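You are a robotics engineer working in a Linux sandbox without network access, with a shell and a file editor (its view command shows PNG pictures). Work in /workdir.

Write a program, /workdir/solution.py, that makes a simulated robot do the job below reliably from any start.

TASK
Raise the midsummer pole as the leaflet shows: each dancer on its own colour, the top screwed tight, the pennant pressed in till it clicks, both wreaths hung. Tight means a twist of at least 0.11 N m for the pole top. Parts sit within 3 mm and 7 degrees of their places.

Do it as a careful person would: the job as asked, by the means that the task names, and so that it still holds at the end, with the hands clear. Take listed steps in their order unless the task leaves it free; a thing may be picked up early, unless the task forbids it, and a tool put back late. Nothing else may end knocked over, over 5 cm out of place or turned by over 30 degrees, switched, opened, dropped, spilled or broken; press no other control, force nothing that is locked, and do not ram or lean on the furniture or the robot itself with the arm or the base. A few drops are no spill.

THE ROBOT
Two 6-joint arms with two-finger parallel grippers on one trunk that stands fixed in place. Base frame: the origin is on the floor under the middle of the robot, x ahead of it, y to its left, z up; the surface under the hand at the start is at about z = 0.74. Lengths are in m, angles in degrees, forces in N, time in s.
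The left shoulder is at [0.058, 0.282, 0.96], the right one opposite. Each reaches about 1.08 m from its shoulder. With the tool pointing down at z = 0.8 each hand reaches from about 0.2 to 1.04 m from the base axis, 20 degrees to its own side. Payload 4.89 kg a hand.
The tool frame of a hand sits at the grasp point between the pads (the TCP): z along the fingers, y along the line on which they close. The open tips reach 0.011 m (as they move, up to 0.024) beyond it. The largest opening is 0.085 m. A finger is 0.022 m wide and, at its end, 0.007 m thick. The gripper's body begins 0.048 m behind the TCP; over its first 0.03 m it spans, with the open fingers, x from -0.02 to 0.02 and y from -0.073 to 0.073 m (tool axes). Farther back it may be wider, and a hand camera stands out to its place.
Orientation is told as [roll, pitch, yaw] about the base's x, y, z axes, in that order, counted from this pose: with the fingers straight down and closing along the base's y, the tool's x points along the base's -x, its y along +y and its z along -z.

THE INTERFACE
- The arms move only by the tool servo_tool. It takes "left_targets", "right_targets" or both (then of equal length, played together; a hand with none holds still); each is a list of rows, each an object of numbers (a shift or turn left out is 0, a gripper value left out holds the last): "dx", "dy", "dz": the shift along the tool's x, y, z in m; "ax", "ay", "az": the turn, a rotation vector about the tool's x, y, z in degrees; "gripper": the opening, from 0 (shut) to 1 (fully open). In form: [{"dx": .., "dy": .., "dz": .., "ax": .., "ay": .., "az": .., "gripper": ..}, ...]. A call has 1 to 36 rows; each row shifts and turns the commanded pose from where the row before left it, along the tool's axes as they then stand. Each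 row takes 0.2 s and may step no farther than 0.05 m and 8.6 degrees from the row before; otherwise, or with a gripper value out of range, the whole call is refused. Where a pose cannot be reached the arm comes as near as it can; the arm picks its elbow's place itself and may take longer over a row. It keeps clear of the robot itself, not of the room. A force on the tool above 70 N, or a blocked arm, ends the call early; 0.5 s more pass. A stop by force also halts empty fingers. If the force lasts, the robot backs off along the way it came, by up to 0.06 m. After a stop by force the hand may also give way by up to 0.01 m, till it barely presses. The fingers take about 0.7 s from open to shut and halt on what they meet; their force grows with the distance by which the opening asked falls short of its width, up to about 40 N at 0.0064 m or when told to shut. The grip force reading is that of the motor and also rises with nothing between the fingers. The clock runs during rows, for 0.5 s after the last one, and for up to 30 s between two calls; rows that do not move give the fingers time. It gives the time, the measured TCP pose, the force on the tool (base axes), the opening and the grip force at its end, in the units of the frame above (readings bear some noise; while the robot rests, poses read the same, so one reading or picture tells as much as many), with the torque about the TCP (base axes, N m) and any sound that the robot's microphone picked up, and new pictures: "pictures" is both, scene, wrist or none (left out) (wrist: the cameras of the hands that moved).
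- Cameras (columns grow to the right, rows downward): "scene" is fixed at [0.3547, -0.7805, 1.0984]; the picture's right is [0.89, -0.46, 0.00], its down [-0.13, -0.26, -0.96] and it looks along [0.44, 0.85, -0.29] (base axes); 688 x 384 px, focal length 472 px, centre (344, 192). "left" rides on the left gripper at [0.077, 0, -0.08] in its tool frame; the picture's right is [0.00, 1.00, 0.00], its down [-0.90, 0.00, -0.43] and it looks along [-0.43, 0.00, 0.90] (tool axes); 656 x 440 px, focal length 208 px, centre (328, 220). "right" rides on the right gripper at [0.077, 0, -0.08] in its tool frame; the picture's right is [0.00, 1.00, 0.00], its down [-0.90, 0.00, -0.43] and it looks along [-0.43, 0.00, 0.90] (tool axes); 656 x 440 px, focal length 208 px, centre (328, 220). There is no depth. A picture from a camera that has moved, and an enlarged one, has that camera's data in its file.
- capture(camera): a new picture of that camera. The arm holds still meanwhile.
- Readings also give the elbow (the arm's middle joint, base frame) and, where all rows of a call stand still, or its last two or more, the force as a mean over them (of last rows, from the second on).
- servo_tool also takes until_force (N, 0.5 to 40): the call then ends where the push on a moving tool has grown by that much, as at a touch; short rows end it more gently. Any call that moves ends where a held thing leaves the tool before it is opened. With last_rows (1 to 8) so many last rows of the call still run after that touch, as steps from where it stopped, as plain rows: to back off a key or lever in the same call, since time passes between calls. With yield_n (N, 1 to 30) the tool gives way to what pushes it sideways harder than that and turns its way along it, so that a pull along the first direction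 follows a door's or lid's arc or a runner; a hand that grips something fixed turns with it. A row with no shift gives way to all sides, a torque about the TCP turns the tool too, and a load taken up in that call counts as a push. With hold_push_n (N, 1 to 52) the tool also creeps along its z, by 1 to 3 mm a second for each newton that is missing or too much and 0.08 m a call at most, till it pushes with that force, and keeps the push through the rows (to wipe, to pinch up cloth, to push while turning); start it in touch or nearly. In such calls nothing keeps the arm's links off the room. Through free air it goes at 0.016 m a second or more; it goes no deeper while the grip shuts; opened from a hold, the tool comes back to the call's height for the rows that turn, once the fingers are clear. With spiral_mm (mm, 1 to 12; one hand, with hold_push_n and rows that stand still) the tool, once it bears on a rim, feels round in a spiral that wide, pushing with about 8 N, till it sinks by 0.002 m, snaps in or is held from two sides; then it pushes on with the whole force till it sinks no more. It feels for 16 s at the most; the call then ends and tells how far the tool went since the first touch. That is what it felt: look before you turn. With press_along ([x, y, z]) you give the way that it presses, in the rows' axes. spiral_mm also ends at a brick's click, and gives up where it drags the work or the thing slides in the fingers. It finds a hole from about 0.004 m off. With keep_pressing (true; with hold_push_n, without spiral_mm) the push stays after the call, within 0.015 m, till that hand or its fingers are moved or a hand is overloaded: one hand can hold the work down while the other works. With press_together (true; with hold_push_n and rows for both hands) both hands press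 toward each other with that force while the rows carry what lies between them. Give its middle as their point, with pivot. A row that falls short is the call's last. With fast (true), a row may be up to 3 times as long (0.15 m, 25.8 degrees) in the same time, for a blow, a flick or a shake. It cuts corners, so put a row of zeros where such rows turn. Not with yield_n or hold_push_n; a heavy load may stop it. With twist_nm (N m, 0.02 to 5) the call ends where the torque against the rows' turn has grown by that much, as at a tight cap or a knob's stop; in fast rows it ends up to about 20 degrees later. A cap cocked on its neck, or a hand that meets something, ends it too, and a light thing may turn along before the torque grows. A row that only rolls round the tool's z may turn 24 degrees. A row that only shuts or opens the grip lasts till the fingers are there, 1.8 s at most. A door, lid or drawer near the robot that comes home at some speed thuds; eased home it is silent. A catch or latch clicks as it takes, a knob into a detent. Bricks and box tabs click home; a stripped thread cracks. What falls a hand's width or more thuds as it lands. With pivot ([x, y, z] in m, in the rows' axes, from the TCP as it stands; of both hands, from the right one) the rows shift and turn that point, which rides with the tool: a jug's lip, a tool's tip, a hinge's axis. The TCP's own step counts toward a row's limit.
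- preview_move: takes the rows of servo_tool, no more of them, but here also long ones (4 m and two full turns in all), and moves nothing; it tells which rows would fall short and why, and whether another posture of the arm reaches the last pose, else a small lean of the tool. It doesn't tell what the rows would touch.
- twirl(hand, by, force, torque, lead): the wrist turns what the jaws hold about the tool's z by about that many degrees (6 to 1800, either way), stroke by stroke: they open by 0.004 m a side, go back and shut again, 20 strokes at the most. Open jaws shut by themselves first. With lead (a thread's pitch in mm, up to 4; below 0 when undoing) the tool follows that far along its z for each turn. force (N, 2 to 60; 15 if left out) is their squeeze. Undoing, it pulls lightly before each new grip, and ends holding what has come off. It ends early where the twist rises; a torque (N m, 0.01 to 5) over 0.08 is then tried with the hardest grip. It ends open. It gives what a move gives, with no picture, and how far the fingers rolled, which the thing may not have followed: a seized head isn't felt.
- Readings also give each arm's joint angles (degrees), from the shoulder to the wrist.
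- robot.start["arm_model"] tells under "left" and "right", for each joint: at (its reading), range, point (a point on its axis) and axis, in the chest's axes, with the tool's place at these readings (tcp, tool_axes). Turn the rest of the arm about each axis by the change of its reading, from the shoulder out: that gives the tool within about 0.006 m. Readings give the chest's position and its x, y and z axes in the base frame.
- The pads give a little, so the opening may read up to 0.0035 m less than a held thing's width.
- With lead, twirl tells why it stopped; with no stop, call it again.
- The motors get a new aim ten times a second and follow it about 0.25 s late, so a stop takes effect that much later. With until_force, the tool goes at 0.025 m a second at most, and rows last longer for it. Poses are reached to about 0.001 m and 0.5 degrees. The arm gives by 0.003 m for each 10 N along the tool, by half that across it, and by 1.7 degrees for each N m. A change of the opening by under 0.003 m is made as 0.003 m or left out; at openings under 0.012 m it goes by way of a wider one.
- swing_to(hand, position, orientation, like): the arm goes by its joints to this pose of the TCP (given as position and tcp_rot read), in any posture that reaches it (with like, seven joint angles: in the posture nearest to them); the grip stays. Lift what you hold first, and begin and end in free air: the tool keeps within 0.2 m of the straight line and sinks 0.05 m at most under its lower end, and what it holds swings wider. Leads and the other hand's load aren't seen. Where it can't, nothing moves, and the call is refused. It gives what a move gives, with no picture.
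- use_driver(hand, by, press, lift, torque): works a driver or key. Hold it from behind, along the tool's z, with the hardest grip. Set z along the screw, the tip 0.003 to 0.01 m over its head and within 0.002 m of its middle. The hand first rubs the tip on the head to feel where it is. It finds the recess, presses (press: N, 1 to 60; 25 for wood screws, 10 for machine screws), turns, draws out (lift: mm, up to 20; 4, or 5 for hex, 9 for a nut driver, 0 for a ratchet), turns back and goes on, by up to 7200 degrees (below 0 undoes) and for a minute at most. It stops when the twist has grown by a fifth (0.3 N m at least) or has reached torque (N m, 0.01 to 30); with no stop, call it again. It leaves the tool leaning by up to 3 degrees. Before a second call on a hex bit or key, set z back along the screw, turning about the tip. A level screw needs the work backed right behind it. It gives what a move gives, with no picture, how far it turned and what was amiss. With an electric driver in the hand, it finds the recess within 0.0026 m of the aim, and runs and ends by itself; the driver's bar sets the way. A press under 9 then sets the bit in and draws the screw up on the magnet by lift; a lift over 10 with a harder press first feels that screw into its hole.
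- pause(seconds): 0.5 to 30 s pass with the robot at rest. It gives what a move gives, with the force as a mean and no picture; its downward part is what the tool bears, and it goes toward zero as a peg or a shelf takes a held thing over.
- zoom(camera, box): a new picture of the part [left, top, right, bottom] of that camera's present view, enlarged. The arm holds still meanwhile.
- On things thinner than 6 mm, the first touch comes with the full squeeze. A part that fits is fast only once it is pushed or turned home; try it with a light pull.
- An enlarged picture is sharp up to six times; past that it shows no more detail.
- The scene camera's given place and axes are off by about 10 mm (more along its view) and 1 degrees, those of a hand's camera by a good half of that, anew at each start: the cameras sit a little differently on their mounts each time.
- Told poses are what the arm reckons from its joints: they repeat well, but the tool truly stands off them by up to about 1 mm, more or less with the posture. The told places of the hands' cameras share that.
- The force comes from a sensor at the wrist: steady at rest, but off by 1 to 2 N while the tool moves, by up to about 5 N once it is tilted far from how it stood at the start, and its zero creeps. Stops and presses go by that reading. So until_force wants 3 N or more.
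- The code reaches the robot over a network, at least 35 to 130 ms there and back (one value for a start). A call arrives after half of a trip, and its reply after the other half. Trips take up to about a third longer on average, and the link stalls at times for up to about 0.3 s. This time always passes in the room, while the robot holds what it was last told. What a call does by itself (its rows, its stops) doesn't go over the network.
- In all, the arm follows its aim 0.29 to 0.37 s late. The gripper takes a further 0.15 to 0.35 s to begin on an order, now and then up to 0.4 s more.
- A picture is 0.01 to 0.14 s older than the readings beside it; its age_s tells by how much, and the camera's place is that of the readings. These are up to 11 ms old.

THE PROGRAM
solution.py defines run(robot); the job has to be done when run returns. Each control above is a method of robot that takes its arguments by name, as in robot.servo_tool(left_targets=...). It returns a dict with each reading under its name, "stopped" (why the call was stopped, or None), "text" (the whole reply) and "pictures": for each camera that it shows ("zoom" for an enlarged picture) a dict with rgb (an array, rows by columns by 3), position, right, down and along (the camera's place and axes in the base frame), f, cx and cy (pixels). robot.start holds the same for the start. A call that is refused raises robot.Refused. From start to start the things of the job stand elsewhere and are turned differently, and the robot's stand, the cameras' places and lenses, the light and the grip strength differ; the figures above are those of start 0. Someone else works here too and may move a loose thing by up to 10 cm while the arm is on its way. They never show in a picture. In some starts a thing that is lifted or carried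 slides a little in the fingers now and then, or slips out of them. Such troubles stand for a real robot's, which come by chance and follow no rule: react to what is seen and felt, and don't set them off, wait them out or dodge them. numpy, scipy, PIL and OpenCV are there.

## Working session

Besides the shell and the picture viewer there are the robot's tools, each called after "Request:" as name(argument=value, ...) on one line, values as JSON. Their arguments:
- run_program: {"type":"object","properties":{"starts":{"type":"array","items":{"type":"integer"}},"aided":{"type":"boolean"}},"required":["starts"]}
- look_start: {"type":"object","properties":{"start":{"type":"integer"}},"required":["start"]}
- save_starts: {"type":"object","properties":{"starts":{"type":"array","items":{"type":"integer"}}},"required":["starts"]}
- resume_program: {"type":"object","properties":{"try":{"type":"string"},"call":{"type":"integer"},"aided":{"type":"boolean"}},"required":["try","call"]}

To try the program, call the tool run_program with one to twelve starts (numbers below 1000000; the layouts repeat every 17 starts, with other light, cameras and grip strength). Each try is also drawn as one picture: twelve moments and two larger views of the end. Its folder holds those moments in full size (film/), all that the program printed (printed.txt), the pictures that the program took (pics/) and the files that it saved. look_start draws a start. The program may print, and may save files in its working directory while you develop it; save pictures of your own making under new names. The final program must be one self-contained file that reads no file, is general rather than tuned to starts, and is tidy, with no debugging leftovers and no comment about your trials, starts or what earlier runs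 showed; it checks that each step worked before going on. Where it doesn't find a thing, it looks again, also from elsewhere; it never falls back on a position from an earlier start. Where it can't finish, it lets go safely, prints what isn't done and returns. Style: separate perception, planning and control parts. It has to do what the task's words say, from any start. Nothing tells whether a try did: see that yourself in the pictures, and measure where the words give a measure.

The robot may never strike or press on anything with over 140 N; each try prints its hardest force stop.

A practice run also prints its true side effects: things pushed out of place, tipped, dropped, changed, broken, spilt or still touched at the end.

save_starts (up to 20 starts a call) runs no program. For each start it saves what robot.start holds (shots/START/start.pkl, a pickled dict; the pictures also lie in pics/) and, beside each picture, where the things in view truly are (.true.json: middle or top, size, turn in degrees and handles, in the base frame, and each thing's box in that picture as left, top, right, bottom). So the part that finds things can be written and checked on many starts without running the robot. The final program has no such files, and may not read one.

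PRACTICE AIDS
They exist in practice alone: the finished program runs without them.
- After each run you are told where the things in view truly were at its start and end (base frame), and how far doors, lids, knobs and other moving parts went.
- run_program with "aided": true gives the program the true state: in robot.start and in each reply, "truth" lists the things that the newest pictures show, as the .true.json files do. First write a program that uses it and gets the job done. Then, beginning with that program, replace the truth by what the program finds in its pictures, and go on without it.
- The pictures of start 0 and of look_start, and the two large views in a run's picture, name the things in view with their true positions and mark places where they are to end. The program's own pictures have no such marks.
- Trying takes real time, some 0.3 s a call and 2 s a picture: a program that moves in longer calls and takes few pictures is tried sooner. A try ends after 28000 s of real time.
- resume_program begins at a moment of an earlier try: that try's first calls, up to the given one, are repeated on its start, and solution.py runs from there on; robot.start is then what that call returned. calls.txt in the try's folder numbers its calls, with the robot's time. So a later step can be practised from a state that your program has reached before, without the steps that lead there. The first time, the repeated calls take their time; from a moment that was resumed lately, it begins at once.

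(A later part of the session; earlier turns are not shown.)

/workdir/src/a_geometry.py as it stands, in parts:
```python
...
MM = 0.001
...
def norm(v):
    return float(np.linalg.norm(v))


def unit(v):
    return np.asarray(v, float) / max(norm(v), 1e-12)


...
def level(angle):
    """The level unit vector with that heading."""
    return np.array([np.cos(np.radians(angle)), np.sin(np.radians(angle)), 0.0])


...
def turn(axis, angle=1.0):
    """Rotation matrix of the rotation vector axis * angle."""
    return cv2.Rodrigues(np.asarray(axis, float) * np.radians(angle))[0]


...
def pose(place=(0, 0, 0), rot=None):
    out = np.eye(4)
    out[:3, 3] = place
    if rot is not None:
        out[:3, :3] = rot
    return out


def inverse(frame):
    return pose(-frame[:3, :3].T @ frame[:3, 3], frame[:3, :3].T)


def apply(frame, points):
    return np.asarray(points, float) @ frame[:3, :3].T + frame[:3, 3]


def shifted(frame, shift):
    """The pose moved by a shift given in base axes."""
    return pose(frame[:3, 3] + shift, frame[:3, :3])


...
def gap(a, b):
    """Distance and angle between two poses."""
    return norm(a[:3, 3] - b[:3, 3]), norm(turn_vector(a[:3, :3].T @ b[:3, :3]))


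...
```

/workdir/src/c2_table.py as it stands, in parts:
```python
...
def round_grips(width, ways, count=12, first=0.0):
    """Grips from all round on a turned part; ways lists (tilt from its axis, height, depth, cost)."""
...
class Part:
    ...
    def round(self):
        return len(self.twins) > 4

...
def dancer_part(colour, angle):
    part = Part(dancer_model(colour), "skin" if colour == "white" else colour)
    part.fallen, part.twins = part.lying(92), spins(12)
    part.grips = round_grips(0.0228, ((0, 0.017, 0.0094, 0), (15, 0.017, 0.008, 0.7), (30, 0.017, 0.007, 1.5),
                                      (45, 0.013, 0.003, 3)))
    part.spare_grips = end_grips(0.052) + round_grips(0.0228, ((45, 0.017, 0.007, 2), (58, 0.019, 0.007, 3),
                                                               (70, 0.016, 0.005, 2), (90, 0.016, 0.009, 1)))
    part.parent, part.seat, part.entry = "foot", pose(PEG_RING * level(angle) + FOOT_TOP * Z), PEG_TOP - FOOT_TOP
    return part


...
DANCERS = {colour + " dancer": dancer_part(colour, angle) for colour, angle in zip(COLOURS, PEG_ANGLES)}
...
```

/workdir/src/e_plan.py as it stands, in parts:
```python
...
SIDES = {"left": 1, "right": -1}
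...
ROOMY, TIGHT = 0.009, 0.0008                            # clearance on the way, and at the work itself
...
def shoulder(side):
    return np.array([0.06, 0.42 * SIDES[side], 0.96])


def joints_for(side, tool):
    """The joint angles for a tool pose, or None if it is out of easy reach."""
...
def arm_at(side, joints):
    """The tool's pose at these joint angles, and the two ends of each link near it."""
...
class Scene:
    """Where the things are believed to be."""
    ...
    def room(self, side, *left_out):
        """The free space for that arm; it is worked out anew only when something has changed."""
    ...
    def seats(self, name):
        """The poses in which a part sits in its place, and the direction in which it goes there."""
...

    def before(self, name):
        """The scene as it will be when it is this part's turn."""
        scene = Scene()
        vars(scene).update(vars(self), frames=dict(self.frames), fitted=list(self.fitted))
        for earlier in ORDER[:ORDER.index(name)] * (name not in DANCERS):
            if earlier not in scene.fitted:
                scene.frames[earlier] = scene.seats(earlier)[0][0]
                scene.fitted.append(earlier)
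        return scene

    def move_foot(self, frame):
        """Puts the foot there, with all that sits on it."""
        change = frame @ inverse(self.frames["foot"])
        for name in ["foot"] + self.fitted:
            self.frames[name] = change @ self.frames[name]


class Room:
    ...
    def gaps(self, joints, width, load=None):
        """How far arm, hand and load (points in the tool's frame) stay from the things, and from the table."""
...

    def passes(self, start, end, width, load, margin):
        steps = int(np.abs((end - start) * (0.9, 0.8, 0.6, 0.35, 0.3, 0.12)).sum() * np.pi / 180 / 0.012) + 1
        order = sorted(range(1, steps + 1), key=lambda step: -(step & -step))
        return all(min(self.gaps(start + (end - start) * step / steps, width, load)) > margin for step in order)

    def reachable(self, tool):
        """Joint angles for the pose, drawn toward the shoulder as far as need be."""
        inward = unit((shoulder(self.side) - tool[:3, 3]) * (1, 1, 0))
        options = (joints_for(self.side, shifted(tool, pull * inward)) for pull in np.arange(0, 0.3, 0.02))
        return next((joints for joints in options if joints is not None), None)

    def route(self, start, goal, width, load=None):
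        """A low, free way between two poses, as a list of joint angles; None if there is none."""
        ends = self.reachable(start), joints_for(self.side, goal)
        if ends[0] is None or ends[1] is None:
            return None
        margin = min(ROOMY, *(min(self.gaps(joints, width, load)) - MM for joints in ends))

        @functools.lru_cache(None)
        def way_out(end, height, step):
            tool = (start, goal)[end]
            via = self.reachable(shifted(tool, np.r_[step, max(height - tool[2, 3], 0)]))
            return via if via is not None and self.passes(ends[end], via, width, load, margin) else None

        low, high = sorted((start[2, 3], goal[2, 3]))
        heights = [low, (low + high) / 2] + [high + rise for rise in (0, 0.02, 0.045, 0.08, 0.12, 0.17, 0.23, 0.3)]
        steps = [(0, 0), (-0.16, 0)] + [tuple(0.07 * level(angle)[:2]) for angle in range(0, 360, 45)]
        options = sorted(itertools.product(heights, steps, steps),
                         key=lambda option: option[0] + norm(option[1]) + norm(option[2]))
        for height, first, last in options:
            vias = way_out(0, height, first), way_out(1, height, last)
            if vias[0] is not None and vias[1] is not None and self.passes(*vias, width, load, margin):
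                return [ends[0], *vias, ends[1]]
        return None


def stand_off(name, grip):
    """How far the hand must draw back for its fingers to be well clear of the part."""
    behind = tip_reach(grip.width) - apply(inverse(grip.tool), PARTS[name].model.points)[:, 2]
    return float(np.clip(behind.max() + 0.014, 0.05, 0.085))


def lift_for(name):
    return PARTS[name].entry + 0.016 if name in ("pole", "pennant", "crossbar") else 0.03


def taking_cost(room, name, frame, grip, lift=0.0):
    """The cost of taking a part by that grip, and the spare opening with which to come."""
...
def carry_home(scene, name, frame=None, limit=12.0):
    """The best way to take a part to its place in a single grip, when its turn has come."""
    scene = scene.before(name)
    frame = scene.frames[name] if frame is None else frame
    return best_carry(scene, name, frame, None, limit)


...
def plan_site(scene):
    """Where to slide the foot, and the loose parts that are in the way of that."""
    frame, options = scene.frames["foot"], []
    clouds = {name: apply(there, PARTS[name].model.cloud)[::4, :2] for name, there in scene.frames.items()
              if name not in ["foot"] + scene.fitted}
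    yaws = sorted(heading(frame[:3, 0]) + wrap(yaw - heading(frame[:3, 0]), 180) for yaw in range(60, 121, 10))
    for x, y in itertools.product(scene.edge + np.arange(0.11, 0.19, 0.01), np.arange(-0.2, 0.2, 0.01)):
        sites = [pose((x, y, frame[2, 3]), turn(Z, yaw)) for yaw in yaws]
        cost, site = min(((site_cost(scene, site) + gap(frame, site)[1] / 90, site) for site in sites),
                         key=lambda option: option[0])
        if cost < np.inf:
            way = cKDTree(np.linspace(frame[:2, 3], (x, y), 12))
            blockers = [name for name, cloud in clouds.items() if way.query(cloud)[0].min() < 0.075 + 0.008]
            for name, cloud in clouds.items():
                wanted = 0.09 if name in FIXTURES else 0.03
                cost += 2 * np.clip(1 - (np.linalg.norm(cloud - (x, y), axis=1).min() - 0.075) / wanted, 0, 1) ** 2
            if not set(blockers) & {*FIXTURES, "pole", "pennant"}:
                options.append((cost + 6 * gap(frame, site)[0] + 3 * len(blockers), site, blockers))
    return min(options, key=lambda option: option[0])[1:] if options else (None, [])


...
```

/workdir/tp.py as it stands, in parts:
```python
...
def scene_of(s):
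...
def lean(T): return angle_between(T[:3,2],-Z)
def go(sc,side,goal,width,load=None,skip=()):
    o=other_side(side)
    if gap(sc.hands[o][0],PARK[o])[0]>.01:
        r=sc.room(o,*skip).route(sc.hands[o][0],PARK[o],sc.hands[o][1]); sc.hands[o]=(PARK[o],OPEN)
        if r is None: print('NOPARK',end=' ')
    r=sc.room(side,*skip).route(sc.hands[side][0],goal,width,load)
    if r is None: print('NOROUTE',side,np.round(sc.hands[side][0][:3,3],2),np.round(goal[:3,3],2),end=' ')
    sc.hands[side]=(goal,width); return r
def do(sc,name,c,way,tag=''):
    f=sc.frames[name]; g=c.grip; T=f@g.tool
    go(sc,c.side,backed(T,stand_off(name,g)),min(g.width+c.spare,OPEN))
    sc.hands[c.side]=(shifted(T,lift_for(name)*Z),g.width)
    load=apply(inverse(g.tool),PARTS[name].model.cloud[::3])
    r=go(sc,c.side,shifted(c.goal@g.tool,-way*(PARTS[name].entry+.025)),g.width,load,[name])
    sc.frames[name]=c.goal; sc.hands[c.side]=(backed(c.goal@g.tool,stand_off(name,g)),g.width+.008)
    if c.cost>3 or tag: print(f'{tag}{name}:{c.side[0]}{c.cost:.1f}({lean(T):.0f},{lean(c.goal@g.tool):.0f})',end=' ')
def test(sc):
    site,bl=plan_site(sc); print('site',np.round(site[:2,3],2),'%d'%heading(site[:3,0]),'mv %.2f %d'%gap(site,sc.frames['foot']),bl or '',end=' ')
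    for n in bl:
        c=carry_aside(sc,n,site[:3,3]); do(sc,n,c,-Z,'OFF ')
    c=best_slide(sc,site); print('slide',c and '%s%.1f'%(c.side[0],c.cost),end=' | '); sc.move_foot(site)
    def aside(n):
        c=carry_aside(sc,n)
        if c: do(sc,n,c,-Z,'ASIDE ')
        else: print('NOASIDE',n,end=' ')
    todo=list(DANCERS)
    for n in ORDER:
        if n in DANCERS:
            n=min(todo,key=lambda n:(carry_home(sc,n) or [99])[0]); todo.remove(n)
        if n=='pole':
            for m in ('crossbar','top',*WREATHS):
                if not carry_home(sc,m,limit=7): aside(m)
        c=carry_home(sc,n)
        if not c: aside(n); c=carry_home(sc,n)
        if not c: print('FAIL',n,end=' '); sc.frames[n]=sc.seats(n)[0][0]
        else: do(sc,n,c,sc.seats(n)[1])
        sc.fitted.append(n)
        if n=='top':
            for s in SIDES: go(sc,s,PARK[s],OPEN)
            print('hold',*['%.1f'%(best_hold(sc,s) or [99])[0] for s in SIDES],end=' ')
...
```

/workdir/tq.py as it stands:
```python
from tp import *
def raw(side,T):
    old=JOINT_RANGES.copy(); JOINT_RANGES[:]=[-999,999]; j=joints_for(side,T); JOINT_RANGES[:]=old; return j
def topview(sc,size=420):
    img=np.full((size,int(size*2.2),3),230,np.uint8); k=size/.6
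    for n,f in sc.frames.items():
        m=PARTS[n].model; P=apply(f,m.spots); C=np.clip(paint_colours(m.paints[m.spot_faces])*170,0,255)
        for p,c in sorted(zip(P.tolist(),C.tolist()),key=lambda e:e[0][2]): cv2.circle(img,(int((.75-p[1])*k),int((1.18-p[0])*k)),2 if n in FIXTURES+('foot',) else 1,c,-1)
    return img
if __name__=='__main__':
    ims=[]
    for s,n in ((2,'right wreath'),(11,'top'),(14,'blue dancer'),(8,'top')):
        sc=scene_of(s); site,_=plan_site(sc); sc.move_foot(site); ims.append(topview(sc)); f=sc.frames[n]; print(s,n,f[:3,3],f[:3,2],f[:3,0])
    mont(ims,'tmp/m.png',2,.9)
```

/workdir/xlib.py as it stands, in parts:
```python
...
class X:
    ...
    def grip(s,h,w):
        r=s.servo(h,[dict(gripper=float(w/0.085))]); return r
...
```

```bash
cd /workdir && export OMP_NUM_THREADS=1 OPENBLAS_NUM_THREADS=1; python3 - <<'E'
from tq import *
for s in (12,13):
    sc=scene_of(s); site,_=plan_site(sc); sc.move_foot(site); s2=sc.before('pennant'); goals,way=s2.seats('pennant')
    for g in PARTS['pennant'].grips[:2]:
        for nm,T,R in (('pick',s2.frames['pennant']@g.tool,s2.room('right','pennant')),('put',goals[0]@g.tool,s2.room('right','pennant','top'))):
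            for up in (0,.058):
                j=raw('right',shifted(T,up*Z)); print(s,nm,T[:3,3],j,np.array(R.gaps(j,.014))*1e3)
n='right wreath'; s2=sc.before(n); c=carry_home(sc,n); R=s2.room('left',n); way=s2.seats(n)[1]
goal=shifted(c.goal@c.grip.tool,-way*.0414); load=apply(inverse(c.grip.tool),PARTS[n].model.cloud[::3])
for d in ((0,0,0),(-.07,0,0),(-.16,0,0),(0,0,.1),(0,0,.2),(-.07,0,.2)):
    j=raw('left',shifted(goal,d)); print(d,j,np.array(R.gaps(j,.056,load))*1e3)
sc=scene_of(14); n='blue dancer'; R=sc.room('right',n); best=[]
for side in SIDES:
  R=sc.room(side,n)
  for g in PARTS[n].spare_grips:
    T=sc.frames[n]@g.tool; j=raw(side,T)
    if j is not None and j[2]>1 and T[2,2]<-.1 and abs(j[4])<70: print(side,round(lean(T)),j,np.array(R.gaps(j,.03))*1e3)
E
```

```text
12 pick [ 0.81 -0.11  0.79] [ 13.13  55.07  60.45 115.52   0.     2.85] [-1.23 28.  ]
12 pick [ 0.81 -0.11  0.79] [ 13.13  51.58  58.05 109.63   0.     2.85] [ 7.99 86.  ]
12 put [ 0.73 -0.01  1.01] [ 21.64  41.67  51.5   93.17   0.   -78.36] [ 20.  249.3]
12 put [ 0.73 -0.01  1.01] [ 21.64  41.89  42.64  84.53   0.   -78.36] [ 20.  307.3]
12 pick [ 0.81 -0.11  0.79] [  13.13   55.07   60.45  115.52    0.   -177.15] [ 2.74 28.  ]
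12 pick [ 0.81 -0.11  0.79] [  13.13   51.58   58.05  109.63    0.   -177.15] [12.23 86.  ]
12 put [ 0.73 -0.01  1.01] [ 21.64  41.67  51.5   93.17   0.   101.64] [ 20.  249.3]
12 put [ 0.73 -0.01  1.01] [ 21.64  41.89  42.64  84.53   0.   101.64] [ 20.  307.3]
13 pick [ 0.81 -0.21  0.79] [  5.92  50.73  69.03 119.76   0.    -4.37] [ 2.74 28.  ]
13 pick [ 0.81 -0.21  0.79] [  5.92  46.93  66.8  113.73   0.    -4.37] [20. 86.]
13 put [0.72 0.   1.01] [ 22.61  41.12  52.45  93.57   0.   112.61] [ 20.  249.3]
13 put [0.72 0.   1.01] [ 22.61  41.25  43.73  84.99   0.   112.61] [ 20.  307.3]
13 pick [ 0.81 -0.21  0.79] [  5.92  50.73  69.03 119.76   0.   175.63] [ 2.74 28.  ]
13 pick [ 0.81 -0.21  0.79] [  5.92  46.93  66.8  113.73   0.   175.63] [20. 86.]
13 put [0.72 0.   1.01] [ 22.61  41.12  52.45  93.57   0.   -67.39] [ 20.  249.3]
13 put [0.72 0.   1.01] [ 22.61  41.25  43.73  84.99   0.   -67.39] [ 20.  307.3]
(0, 0, 0) [-41.3   70.12  70.79 225.59  41.18  -3.51] [14.99 12.83]
(-0.07, 0, 0) [-45.64  66.71  80.01 231.01  45.5   -4.08] [20.   47.74]
(-0.16, 0, 0) [-52.19  63.6   89.15 236.24  52.01  -5.14] [20.   47.74]
(0, 0, 0.1) [-41.3   59.67  74.74 219.09  41.18  -3.51] [ 20.   105.42]
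(0, 0, 0.2) [-41.3   50.67  75.09 210.44  41.18  -3.51] [ 20.   203.49]
(-0.07, 0, 0.2) [-45.64  46.2   84.15 214.64  45.5   -4.08] [ 20.   219.77]
left 45 [ -11.31   88.9    15.02  145.56  -18.9  -159.98] [-37.01   4.64]
left 45 [-11.31  88.9   15.02 145.56 -18.9   20.02] [-37.01   4.64]
left 45 [-17.41  90.97  11.23 146.86   6.24 173.73] [-34.51   4.64]
left 45 [-17.41  90.97  11.23 146.86   6.24  -6.27] [-34.51   4.64]
left 58 [ -10.17   89.4    23.05  167.06  -23.79 -164.01] [-49.27   6.24]
left 58 [-10.17  89.4   23.05 167.06 -23.79  15.99] [-49.27 -15.71]
left 58 [-17.79  90.91  20.24 168.81   7.81 175.09] [-24.28   5.38]
left 58 [-17.79  90.91  20.24 168.81   7.81  -4.91] [-24.28 -15.71]
left 70 [  -9.32   97.2    15.89  180.44  -27.33 -169.16] [-57.61 -54.21]
left 70 [ -9.32  97.2   15.89 180.44 -27.33  10.84] [-57.61 -54.21]
left 70 [-18.08  98.8   12.67 181.21   8.93 176.72] [-20.72 -55.88]
left 70 [-18.08  98.8   12.67 181.21   8.93  -3.28] [-20.72 -55.88]
right 45 [ 14.95  88.13  17.27 150.22   4.58 175.41] [20.    4.64]
right 45 [ 14.95  88.13  17.27 150.22   4.58  -4.59] [-1.29  4.64]
right 58 [ 14.67  88.63  25.21 171.66   5.73 176.41] [-24.03   5.22]
right 58 [ 14.67  88.63  25.21 171.66   5.73  -3.59] [-24.03 -15.71]
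right 58 [  7.75  96.69   6.56 152.42  35.85 153.16] [-37.72   6.24]
right 58 [  7.75  96.69   6.56 152.42  35.85 -26.84] [-37.72 -15.71]
right 70 [ 14.46  95.16  20.6  185.62   6.55 177.6 ] [-57.79 -55.96]
right 70 [ 14.46  95.16  20.6  185.62   6.55  -2.4 ] [-57.79 -55.96]
```

```bash
cd /workdir && export OMP_NUM_THREADS=1 OPENBLAS_NUM_THREADS=1; python3 - <<'E'
from tq import *
sc=scene_of(13); site,_=plan_site(sc); sc.move_foot(site)
n='right wreath'; s2=sc.before(n); c=carry_home(sc,n); R=s2.room('left',n); way=s2.seats(n)[1]
goal=shifted(c.goal@c.grip.tool,-way*.0414); load=apply(inverse(c.grip.tool),PARTS[n].model.cloud[::3])
start=shifted(sc.frames[n]@c.grip.tool,Z*.03)
for h,st in ((.95,(0,0)),(1.1,(0,0)),(1.0,(-.16,0))):
    a=R.reachable(shifted(start,np.r_[st,h-start[2,3]])); b=R.reachable(shifted(goal,np.r_[st,h-goal[2,3]]))
    print(h,a,b)
    for t in np.linspace(0,1,7):
        j=a+(b-a)*t; print('  ',arm_at('left',j)[0][:3,3],np.array(R.gaps(j,.056,load))*1e3)
E
```

```text
0.95 [ -5.96  47.    51.48  98.49  -0.   -27.96] [-41.3   62.97  73.85 221.5   41.18  -3.51]
   [0.84 0.2  0.95] [ 20.   188.25]
   [0.88 0.14 0.93] [ 20.  158.7]
   [0.89 0.07 0.92] [ 20.   147.31]
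   [0.88 0.01 0.92] [-12.72 150.02]
   [ 0.85 -0.05  0.93] [-42.59 141.67]
   [ 0.79 -0.09  0.94] [  2.56 116.31]
   [ 0.71 -0.11  0.95] [10.1  73.71]
1.1 [ -5.96  48.88  25.96  74.84  -0.   -27.96] [-41.3   49.31  74.79 208.78  41.18  -3.51]
   [0.84 0.2  1.1 ] [ 20.   338.25]
   [0.89 0.14 1.08] [ 20.   310.75]
   [0.91 0.07 1.07] [ 20.   299.77]
   [0.9  0.   1.07] [ 20.   301.87]
   [ 0.86 -0.06  1.08] [ 20.  292.5]
   [ 0.79 -0.1   1.09] [ 20.   266.32]
   [ 0.71 -0.11  1.1 ] [ 20.  220.3]
1.0 [ -7.44  23.07  83.07 106.15  -0.   -29.44] [-52.19  50.18  93.21 226.88  52.01  -5.14]
   [0.68 0.2  1.  ] [ 20.   238.25]
   [0.72 0.14 0.98] [ 20.   212.13]
   [0.75 0.07 0.97] [ -1.23 204.46]
   [0.74 0.   0.98] [ -2.4  209.79]
   [ 0.7  -0.06  0.99] [ -2.51 198.17]
   [ 0.63 -0.1   1.  ] [ 20.  182.3]
   [ 0.55 -0.11  1.  ] [ 20.   164.76]
```

```bash
cd /workdir && export OMP_NUM_THREADS=1 OPENBLAS_NUM_THREADS=1; python3 - <<'E'
s=open('src/e_plan.py').read()
a=s.index('    def passes(self'); b=s.index('def stand_off')
s=s[:a]+'''    def reachable(self, tool):
        """Joint angles for the pose, drawn toward the shoulder as far as need be."""
        inward = unit((shoulder(self.side) - tool[:3, 3]) * (1, 1, 0))
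        options = (joints_for(self.side, shifted(tool, pull * inward)) for pull in np.arange(0, 0.3, 0.02))
        return next((joints for joints in options if joints is not None), None)

    def leg(self, start, end, width, load, margin):
        """Joint angles, closely spaced, that take the TCP about straight from start to end; None if that is not free."""
        knots = [start, end]
        for _ in range(2):
            for index in range(len(knots) - 1, 0, -1):
                middle = (knots[index - 1] + knots[index]) / 2
                places = [arm_at(self.side, joints)[0][:3, 3] for joints in knots[index - 1:index + 1]]
                better = joints_for(self.side, pose(np.mean(places, axis=0), arm_at(self.side, middle)[0][:3, :3]))
                knots.insert(index, middle if better is None or np.abs(better - middle).max() > 30 else better)
                if min(self.gaps(knots[index], width, load)) < margin:
                    return None
        moved, turning = gap(arm_at(self.side, start)[0], arm_at(self.side, end)[0])
        count = int(max(moved + 0.002 * turning, 0.002 * abs(end[5] - start[5])) / 0.045) + 1
        way = [a + (b - a) * step / count for a, b in zip(knots, knots[1:]) for step in range(1, count + 1)]
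        return way if all(min(self.gaps(joints, width, load)) > margin for joints in way) else None

    def route(self, start, goal, width, load=None):
        """A low, free way between two poses, as up to three lists of poses; None if there is none."""
        ends = self.reachable(start), joints_for(self.side, goal)
        if ends[0] is None or ends[1] is None:
            return None
        margin = min(ROOMY, *(min(self.gaps(joints, width, load)) - MM for joints in ends))

        @functools.lru_cache(None)
        def way_out(end, height, step):
            tool = (start, goal)[end]
            via = self.reachable(shifted(tool, np.r_[step, max(height - tool[2, 3], 0)]))
            return None if via is None else self.leg(ends[end], via, width, load, margin)

        def effort(option):
            nearest = min(start[0, 3] + option[1][0], goal[0, 3] + option[2][0])
            off_table = load is not None and nearest < self.scene.edge + 0.06
            return option[0] + norm(option[1]) + norm(option[2]) + 0.3 * off_table

        low, high = sorted((start[2, 3], goal[2, 3]))
        heights = [low, (low + high) / 2] + [high + rise for rise in (0, 0.02, 0.045, 0.08, 0.12, 0.17, 0.23, 0.3)]
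        steps = [(0, 0), (-0.16, 0)] + [tuple(0.07 * level(angle)[:2]) for angle in range(0, 360, 45)]
        for height, first, last in sorted(itertools.product(heights, steps, steps), key=effort):
            out, back = way_out(0, height, first), way_out(1, height, last)
            across = out and back and self.leg(out[-1], back[-1], width, load, margin)
            if across:
                return [[arm_at(self.side, joints)[0] for joints in leg]
                        for leg in (out, across, back[-2::-1] + [ends[1]])]
        return None


'''+s[b:]
s=s.replace("""    return min(options, key=lambda option: option[0])[1:] if options else (None, [])
""","""    best = np.inf, None, []
    for cost, site, blockers in sorted(options, key=lambda option: option[0])[:60]:
        if cost < best[0]:
            then = scene.copy()
            then.move_foot(site)
            for name in {"pole", "pennant"} - set(scene.fitted):
                cost += max(0, (carry_home(then, name, limit=7) or [20])[0] - 3.3)
            best = min(best, (cost, site, blockers), key=lambda option: option[0])
    return best[1:]
""")
s=s.replace('''    def before(self, name):
        """The scene as it will be when it is this part's turn."""
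        scene = Scene()
        vars(scene).update(vars(self), frames=dict(self.frames), fitted=list(self.fitted))
''','''    def copy(self):
        scene = Scene()
        vars(scene).update(vars(self), frames=dict(self.frames), fitted=list(self.fitted))
        return scene

    def before(self, name):
        """The scene as it will be when it is this part's turn."""
        scene = self.copy()
''')
open('src/e_plan.py','w').write(s)
s=open('src/c2_table.py').read()
s=s.replace("""round_grips(0.0228, ((45, 0.017, 0.007, 2), (58, 0.019, 0.007, 3),
                                                               (70, 0.016, 0.005, 2), (90, 0.016, 0.009, 1)))""","""round_grips(0.0228, ((70, 0.016, 0.005, 2), (90, 0.016, 0.009, 1)))
    part.spare_grips += round_grips(0.0228, ((38, 0.02, 0.008, 3), (46, 0.022, 0.008, 3.5), (55, 0.022, 0.008, 4)), 24)""")
open('src/c2_table.py','w').write(s)
s=open('tp.py').read()
s=s.replace("    todo=list(DANCERS)\n","    todo=list(DANCERS)\n    for m in DANCERS:\n        if not carry_home(sc,m,limit=7): aside(m)\n")
s=s.replace("    sc.hands[side]=(goal,width); return r","    elif load is not None:\n        P=np.array([T[:3,3] for l in r for T in l])\n        if P[:,0].min()<.65 or P[:,2].max()>max(goal[2,3],sc.hands[side][0][2,3])+.1: print('[x%.2f z%.2f]'%(P[:,0].min(),P[:,2].max()),end='')\n    sc.hands[side]=(goal,width); return r")
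s=s.replace("if c.cost>3 or tag","if c.cost>3.3 or tag")
open('tp.py','w').write(s)
E
(python3 tp.py 0 1 2 3 4 5 6 7 8 > tmp/a.txt & python3 tp.py 9 10 11 12 13 14 15 16 >tmp/b.txt; wait; cat tmp/a.txt tmp/b.txt)
```

```text
0: site [0.71 0.07] 90 mv 0.08 86  slide l0.3 | ASIDE left wreath:l2.4(0,0) top:r4.1(46,48) hold 0.0 0.0 NOROUTE left [0.82 0.22 0.79] [ 0.7  -0.04  0.88] t21
1: site [0.72 0.02] -90 mv 0.20 58 ['crossbar'] OFF crossbar:r0.6(0,0) slide l0.3 | ASIDE top:r3.6(46,48) [x0.70 z0.92]ASIDE right wreath:l1.7(0,0) hold 0.0 0.0 [x0.64 z0.88]t25
2: site [ 0.74 -0.03] 100 mv 0.20 48  slide l0.2 | ASIDE top:l5.8(8,8) ASIDE right wreath:l7.2(28,28) top:l3.8(8,86) hold 0.0 0.0 [x0.58 z0.88]t31
3: site [ 0.77 -0.05] 90 mv 0.10 33 ['crossbar'] OFF crossbar:l4.0(0,0) slide l0.2 | top:r3.9(8,86) hold 0.0 0.0 t17
4: site [ 0.78 -0.05] 90 mv 0.12 38 ['yellow dancer'] OFF yellow dancer:l0.2(0,0) slide r0.2 | top:r4.6(8,86) hold 0.0 0.0 t17
5: site [0.72 0.02] -89 mv 0.07 2  slide r0.1 | ASIDE left wreath:l3.4(0,0) ASIDE right wreath:l1.6(0,0) top:r3.7(8,86) hold 0.0 0.0 [x0.55 z0.97]t19
6: site [0.71 0.07] 80 mv 0.20 59  slide l0.3 | top:r4.4(8,86) hold 0.0 0.0 [x0.52 z1.00]t17
7: site [ 0.74 -0.03] -80 mv 0.16 43  slide l0.1 | ASIDE top:r7.1(12,12) top:l3.8(8,86) hold 0.0 0.0 [x0.58 z0.91]t25
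8: site [ 0.73 -0.01] -90 mv 0.00 70  slide r0.2 | ASIDE top:r7.0(32,32) ASIDE left wreath:l6.2(15,15) top:l3.7(8,86) hold 0.0 0.0 t19
9: site [0.75 0.  ] 90 mv 0.07 46  slide l0.2 | [x0.63 z0.99]ASIDE crossbar:r5.7(0,0) top:r4.0(46,48) hold 0.0 0.0 t20
10: site [0.75 0.  ] 80 mv 0.11 59  slide l0.2 | top:r5.7(46,48) hold 0.0 0.0 left wreath:l4.9(10,76) right wreath:r3.8(0,86) t16
11: site [0.72 0.01] 100 mv 0.10 75  slide l0.2 | NOASIDE top ASIDE top:r7.6(15,15) top:r3.9(8,86) hold 0.0 0.0 [x0.66 z1.01]t22
12: site [0.74 0.  ] 100 mv 0.15 43 ['blue dancer'] OFF blue dancer:r0.2(0,0) slide l0.2 | ASIDE left wreath:l4.7(15,15) ASIDE right wreath:r3.1(0,0) top:r3.9(46,48) hold 0.0 0.0 t20
13: site [0.72 0.  ] -90 mv 0.06 86  slide l0.3 | top:r4.2(46,48) hold 0.0 0.0 [x0.55 z0.88]t18
14: site [ 0.78 -0.05] -90 mv 0.09 89  slide r0.3 | NOASIDE blue dancer FAIL blue dancer top:r4.0(8,86) hold 0.0 0.0 left wreath:l4.5(20,66) t12
15: site [0.72 0.02] -99 mv 0.19 68  slide r0.6 | ASIDE right wreath:l4.1(20,20) top:r3.8(46,48) hold 0.0 0.0 left wreath:l3.5(20,66) [x0.62 z0.88]t13
16: site [ 0.74 -0.06] -89 mv 0.11 74 ['crossbar'] OFF crossbar:l3.4(0,0) slide r0.3 | ASIDE left wreath:l3.0(10,10) top:r4.6(46,48) hold 0.0 0.0 t19
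```

```bash
cd /workdir && export OMP_NUM_THREADS=1 OPENBLAS_NUM_THREADS=1; python3 - <<'E'
s=open('src/e_plan.py').read()
a=s.index('        low, high = sorted((start[2, 3]'); b=s.index('def stand_off')
s=s[:a]+'''        def ways_across(first, last):
            """Straight over; or first, while turning, to a corner that lies beside the last pose."""
            yield [self.leg(first, last, width, load, margin)]
            here, there = (arm_at(self.side, joints)[0] for joints in (first, last))
            corner = self.reachable(shifted(there, 0.9 * (here[1, 3] - there[1, 3]) * Y))
            final = None if corner is None else self.leg(corner, last, width, load, margin)
            yield [final and self.leg(first, corner, width, load, margin), final]

        low, high = sorted((start[2, 3], goal[2, 3]))
        heights = [low, (low + high) / 2] + [high + rise for rise in (0, 0.02, 0.045, 0.08, 0.12, 0.17, 0.23, 0.3)]
        steps = [(0, 0), (-0.04, 0), (-0.16, 0)] + [tuple(0.07 * level(angle)[:2]) for angle in range(0, 360, 45)]
        for height, first, last in sorted(itertools.product(heights, steps, steps), key=effort):
            out, back = way_out(0, height, first), way_out(1, height, last)
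            for across in ways_across(out[-1], back[-1]) if out and back else ():
                if all(across):
                    return [[arm_at(self.side, joints)[0] for joints in leg]
                            for leg in (out, *across, back[-2::-1] + [ends[1]])]
        return None


'''+s[b:]
s=s.replace("as up to three lists of poses","as a few legs, each a list of poses")
s=s.replace("nearest < self.scene.edge + 0.06","nearest < self.scene.edge + 0.05")
open('src/e_plan.py','w').write(s)
E
(python3 tp.py 0 1 2 5 6 > tmp/a.txt & python3 tp.py 7 9 11 13 15 >tmp/b.txt; wait; cat tmp/a.txt tmp/b.txt); python3 - <<'E'
from tq import *
sc=scene_of(14); n='blue dancer'; print(sc.frames[n][:3,3],sc.frames['foot'][:3,3],sc.frames['leaflet'][:3,3])
for k in range(2):
  for side in SIDES:
    R=sc.room(side,n)
    for g in PARTS[n].spare_grips:
        T=sc.frames[n]@g.tool; j=joints_for(side,T)
        if j is not None and min(R.gaps(j,.03))>-.008: print(side,round(lean(T)),j,np.array(R.gaps(j,.03))*1e3,taking_cost(R,n,sc.frames[n],g,.03))
  site,_=plan_site(sc); sc.move_foot(site); print()
E
```

```text
0: site [0.71 0.07] 90 mv 0.08 86  slide l0.3 | ASIDE left wreath:l2.4(0,0) top:r4.1(46,48) hold 0.0 0.0 [x0.63 z0.93]t18
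1: site [0.72 0.02] -90 mv 0.20 58 ['crossbar'] OFF crossbar:r0.6(0,0) slide l0.3 | ASIDE top:r3.6(46,48) ASIDE right wreath:l1.7(0,0) hold 0.0 0.0 t17
2: site [ 0.74 -0.03] 100 mv 0.20 48  slide l0.2 | ASIDE top:l5.8(8,8) ASIDE right wreath:l7.2(28,28) top:l3.8(8,86) hold 0.0 0.0 t27
5: site [0.72 0.02] -89 mv 0.07 2  slide r0.1 | ASIDE left wreath:l3.4(0,0) ASIDE right wreath:l1.6(0,0) top:r3.7(8,86) hold 0.0 0.0 t17
6: site [0.71 0.07] 80 mv 0.20 59  slide l0.3 | top:r4.4(8,86) hold 0.0 0.0 [x0.63 z0.93]t16
7: site [ 0.74 -0.03] -80 mv 0.16 43  slide l0.1 | ASIDE top:r7.1(12,12) top:l3.8(8,86) hold 0.0 0.0 t23
9: site [0.75 0.  ] 90 mv 0.07 46  slide l0.2 | [x0.63 z0.99]ASIDE crossbar:r5.7(0,0) top:r4.0(46,48) hold 0.0 0.0 t20
11: site [0.72 0.01] 100 mv 0.10 75  slide l0.2 | NOASIDE top ASIDE top:r7.6(15,15) top:r3.9(8,86) hold 0.0 0.0 t18
13: site [0.72 0.  ] -90 mv 0.06 86  slide l0.3 | top:r4.2(46,48) hold 0.0 0.0 t14
15: site [0.72 0.02] -99 mv 0.19 68  slide r0.6 | ASIDE right wreath:l4.1(20,20) top:r3.8(46,48) hold 0.0 0.0 left wreath:l3.5(20,66) [x0.65 z0.88]t17
[1.04 0.   0.74] [ 0.85 -0.11  0.74] [ 1.09 -0.04  0.74]
right 46 [ 14.93  87.62  18.37 151.81   4.67  -4.52] [0.4  8.89] (inf, 0.0)
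right 46 [ 11.87  88.44  16.17 147.89  17.4  162.39] [20.    8.89] (np.float64(2.6454498550812344), 0.016)
right 46 [ 11.87  88.44  16.17 147.89  17.4  -17.61] [1.05 8.89] (np.float64(4.952132902857541), 0.016)
right 55 [ 18.45  91.57  16.2  162.17  -9.82   6.96] [-5.35 -6.16] (inf, 0.0)

right 46 [ 14.93  87.62  18.37 151.81   4.67  -4.52] [20.    8.89] (np.float64(1.1636113646878148), 0.016)
right 46 [ 11.87  88.44  16.17 147.89  17.4  162.39] [20.    8.89] (np.float64(2.6454498550812344), 0.016)
right 46 [ 11.87  88.44  16.17 147.89  17.4  -17.61] [20.    8.89] (np.float64(1.6186065299479948), 0.016)
right 55 [ 18.45  91.57  16.2  162.17  -9.82   6.96] [-3.37 -6.16] (inf, 0.0)
```

```bash
cd /workdir && ls && wc -l src/* && cat src/a_geometry.py src/b_mesh.py
```

```text
dev.py
ds.py
kin.py
lv.py
mont.py
pics
runs
shots
solution.py
src
start0
t1.py
t10.py
t11.py
t2.py
t3.py
t4.py
t5.py
t6.py
t7.py
t8.py
t9.py
tmp
tp.py
tq.py
truth.py
x1.py
x2.py
xb.sh
xlib.py
xsee.py
  111 src/a_geometry.py
   98 src/b_mesh.py
  156 src/c2_table.py
  111 src/c_parts.py
  373 src/d_vision.py
  427 src/e_plan.py
 1276 total
"""Raises the midsummer pole: dancers, pole, crossbar, top, pennant, wreaths."""
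import functools
import itertools
from collections import namedtuple

import cv2
import numpy as np
from scipy.optimize import least_squares
from scipy.spatial import cKDTree
from scipy.spatial.transform import Rotation

# =============================================================================
# GEOMETRY: poses are 4 x 4 matrices, lengths in m, angles in degrees
# =============================================================================
MM = 0.001
X, Y, Z = np.eye(3)
DOWN = np.diag([-1.0, 1.0, -1.0])       # tool axes at roll = pitch = yaw = 0


def norm(v):
    return float(np.linalg.norm(v))


def unit(v):
    return np.asarray(v, float) / max(norm(v), 1e-12)


def wrap(angle, period=360.0):
    return (angle + period / 2) % period - period / 2


def heading(v):
    return float(np.degrees(np.arctan2(v[1], v[0])))


def level(angle):
    """The level unit vector with that heading."""
    return np.array([np.cos(np.radians(angle)), np.sin(np.radians(angle)), 0.0])


def angle_between(a, b):
    return float(np.degrees(np.arccos(np.clip(unit(a) @ unit(b), -1, 1))))


def turn(axis, angle=1.0):
    """Rotation matrix of the rotation vector axis * angle."""
    return cv2.Rodrigues(np.asarray(axis, float) * np.radians(angle))[0]


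def turn_vector(rot):
    return np.degrees(Rotation.from_matrix(rot).as_rotvec())


def turn_onto(a, b):
    """The least rotation that takes direction a to direction b."""
    return turn(unit(np.cross(a, b)), angle_between(a, b))


def pose(place=(0, 0, 0), rot=None):
    out = np.eye(4)
    out[:3, 3] = place
    if rot is not None:
        out[:3, :3] = rot
    return out


def inverse(frame):
    return pose(-frame[:3, :3].T @ frame[:3, 3], frame[:3, :3].T)


def apply(frame, points):
    return np.asarray(points, float) @ frame[:3, :3].T + frame[:3, 3]


def shifted(frame, shift):
    """The pose moved by a shift given in base axes."""
    return pose(frame[:3, 3] + shift, frame[:3, :3])


def backed(tool, distance):
    """The pose moved back along its own z."""
    return shifted(tool, -distance * tool[:3, 2])


def turned(frame, rot, centre):
    """The pose turned about a point; rot and centre are in base axes."""
    return pose(centre + rot @ (frame[:3, 3] - centre), rot @ frame[:3, :3])


def gap(a, b):
    """Distance and angle between two poses."""
    return norm(a[:3, 3] - b[:3, 3]), norm(turn_vector(a[:3, :3].T @ b[:3, :3]))


def between(a, b, share):
    """The pose that lies that share of the straight way from a to b."""
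    rot = a[:3, :3] @ turn(turn_vector(a[:3, :3].T @ b[:3, :3]), share)
    return pose(a[:3, 3] + share * (b[:3, 3] - a[:3, 3]), rot)


def axes_from(z, y):
    """Right-handed axes with this z, and a y as near to the given one as may be."""
    z = unit(z)
    x = unit(np.cross(y, z))
    return np.column_stack([x, np.cross(z, x), z])


def tool_axes(yaw, lean=0.0):
    """Tool pointing down, leaning away from its camera's side by lean."""
    return turn(Z, yaw) @ turn(Y, -lean) @ DOWN


# =============================================================================
# MODELS: the parts as coloured triangle meshes (drawn in mm)
# =============================================================================
PAINTS = ("green", "leaf", "wood", "brass", "dark", "skin", "red", "blue", "yellow", "purple", "white",
          "brown", "slate", "hidden")
PAINT = {name: index for index, name in enumerate(PAINTS)}


def skin_over(rings, paints, closed=True):
    """Triangles between successive rings of points; one paint for each band."""
    rings = np.asarray(rings, float)
    count = rings.shape[1]
    here = np.arange(count if closed else count - 1)
    ahead = (here + 1) % count
    faces, colours = [], []
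    for band in range(len(rings) - 1):
        low, high = band * count, (band + 1) * count
        faces += [np.c_[low + here, low + ahead, high + ahead], np.c_[low + here, high + ahead, high + here]]
        colours += [PAINT[paints if isinstance(paints, str) else paints[band]]] * (2 * len(here))
    return rings.reshape(-1, 3), np.vstack(faces), np.array(colours)


def lathe(profile, paints, sides=24):
    """Solid of revolution about z; the profile lists (radius, height) from below."""
    angles = np.arange(sides) * 2 * np.pi / sides
    return skin_over([np.c_[r * np.cos(angles), r * np.sin(angles), np.full(sides, z)] for r, z in profile], paints)


def block(profile, paints):
    """Solid of rectangular section; the profile lists (half length, half width, height)."""
    return skin_over([[(a, b, z), (-a, b, z), (-a, -b, z), (a, -b, z)] for a, b, z in profile], paints)


def box(half_length, half_width, low, high, paint):
    return block([(0, 0, low), (half_length, half_width, low), (half_length, half_width, high), (0, 0, high)], paint)


def torus(radius, tube, paint, sides=24, facets=8):
    angles = np.arange(facets + 1) * 2 * np.pi / facets
    return lathe(zip(radius + tube * np.cos(angles), tube * np.sin(angles)), paint, sides)


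def garland(start, end, tube, turns):
    """Two cords wound about z, from one (radius, height) to another."""
    rings = []
    for t in np.linspace(0, 1, 12 * turns + 1):
        radius, height = np.array(start) * (1 - t) + np.array(end) * t
        out = level(360 * turns * t)
        along = unit(np.cross(Z, out) * 2 * np.pi * radius * turns + Z * (end[1] - start[1]))
        across = np.cross(along, out)
        rings.append([radius * out + Z * height + tube * way for way in (0.8 * out, across, -0.8 * out, -across)])
    return [placed(skin_over(rings, "leaf"), rot=turn(Z, side)) for side in (0, 180)]


def placed(piece, place=(0, 0, 0), rot=None):
    return apply(pose(place, rot), piece[0]), piece[1], piece[2]


class Model:
    """A mesh with its edges, and points spread over its surface."""

    def __init__(self, *pieces):
        points, faces, paints = [], [], []
        for piece_points, piece_faces, piece_paints in pieces:
            _, first, same = np.unique(np.round(piece_points, 5) + 0.0, axis=0, return_index=True, return_inverse=True)
            order = np.argsort(first)
            merged = np.argsort(order)[same.ravel()][piece_faces]
            whole = (merged != np.roll(merged, 1, axis=1)).all(axis=1)
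            faces.append(merged[whole] + sum(map(len, points)))
            paints.append(piece_paints[whole])
            points.append(piece_points[first[order]] * MM)
        self.points, self.faces, self.paints = np.vstack(points), np.vstack(faces), np.concatenate(paints)
        corners = self.points[self.faces]
        normals = np.cross(corners[:, 1] - corners[:, 0], corners[:, 2] - corners[:, 0])
        self.areas = np.linalg.norm(normals, axis=1) / 2
        self.normals = normals / np.maximum(2 * self.areas, 1e-15)[:, None]
        self.middles = corners.mean(axis=1)
        self.centre = (self.points.min(axis=0) + self.points.max(axis=0)) / 2
        self.radius = np.linalg.norm(self.points - self.centre, axis=1).max()
        sharing = {}
        for index, face in enumerate(self.faces):
            for a, b in zip(face, np.roll(face, 1)):
                sharing.setdefault((min(a, b), max(a, b)), []).append(index)
        self.edges = np.array(list(sharing))
        self.edge_faces = np.array([(pair[0], pair[-1]) for pair in sharing.values()])
        self.spots, self.spot_faces = self.spread(700)
        self.cloud = self.spread(int(np.clip(self.areas.sum() / 0.0035 ** 2, 100, 1500)))[0]
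        self.grain = 0.35 * np.sqrt(self.areas.sum() / len(self.cloud))

    def spread(self, count):
        """Points spread evenly over the surface, and the faces they lie on."""
        steps = (np.arange(count) + 0.5) / count
        faces = np.searchsorted(np.cumsum(self.areas) / self.areas.sum(), steps)
        u, v = np.sqrt((np.arange(count) * 0.754877) % 1), (np.arange(count) * 0.569840) % 1
        weights = np.c_[1 - u, u * (1 - v), u * v]
        return np.einsum("nk,nkd->nd", weights, self.points[self.faces[faces]]), faces
```

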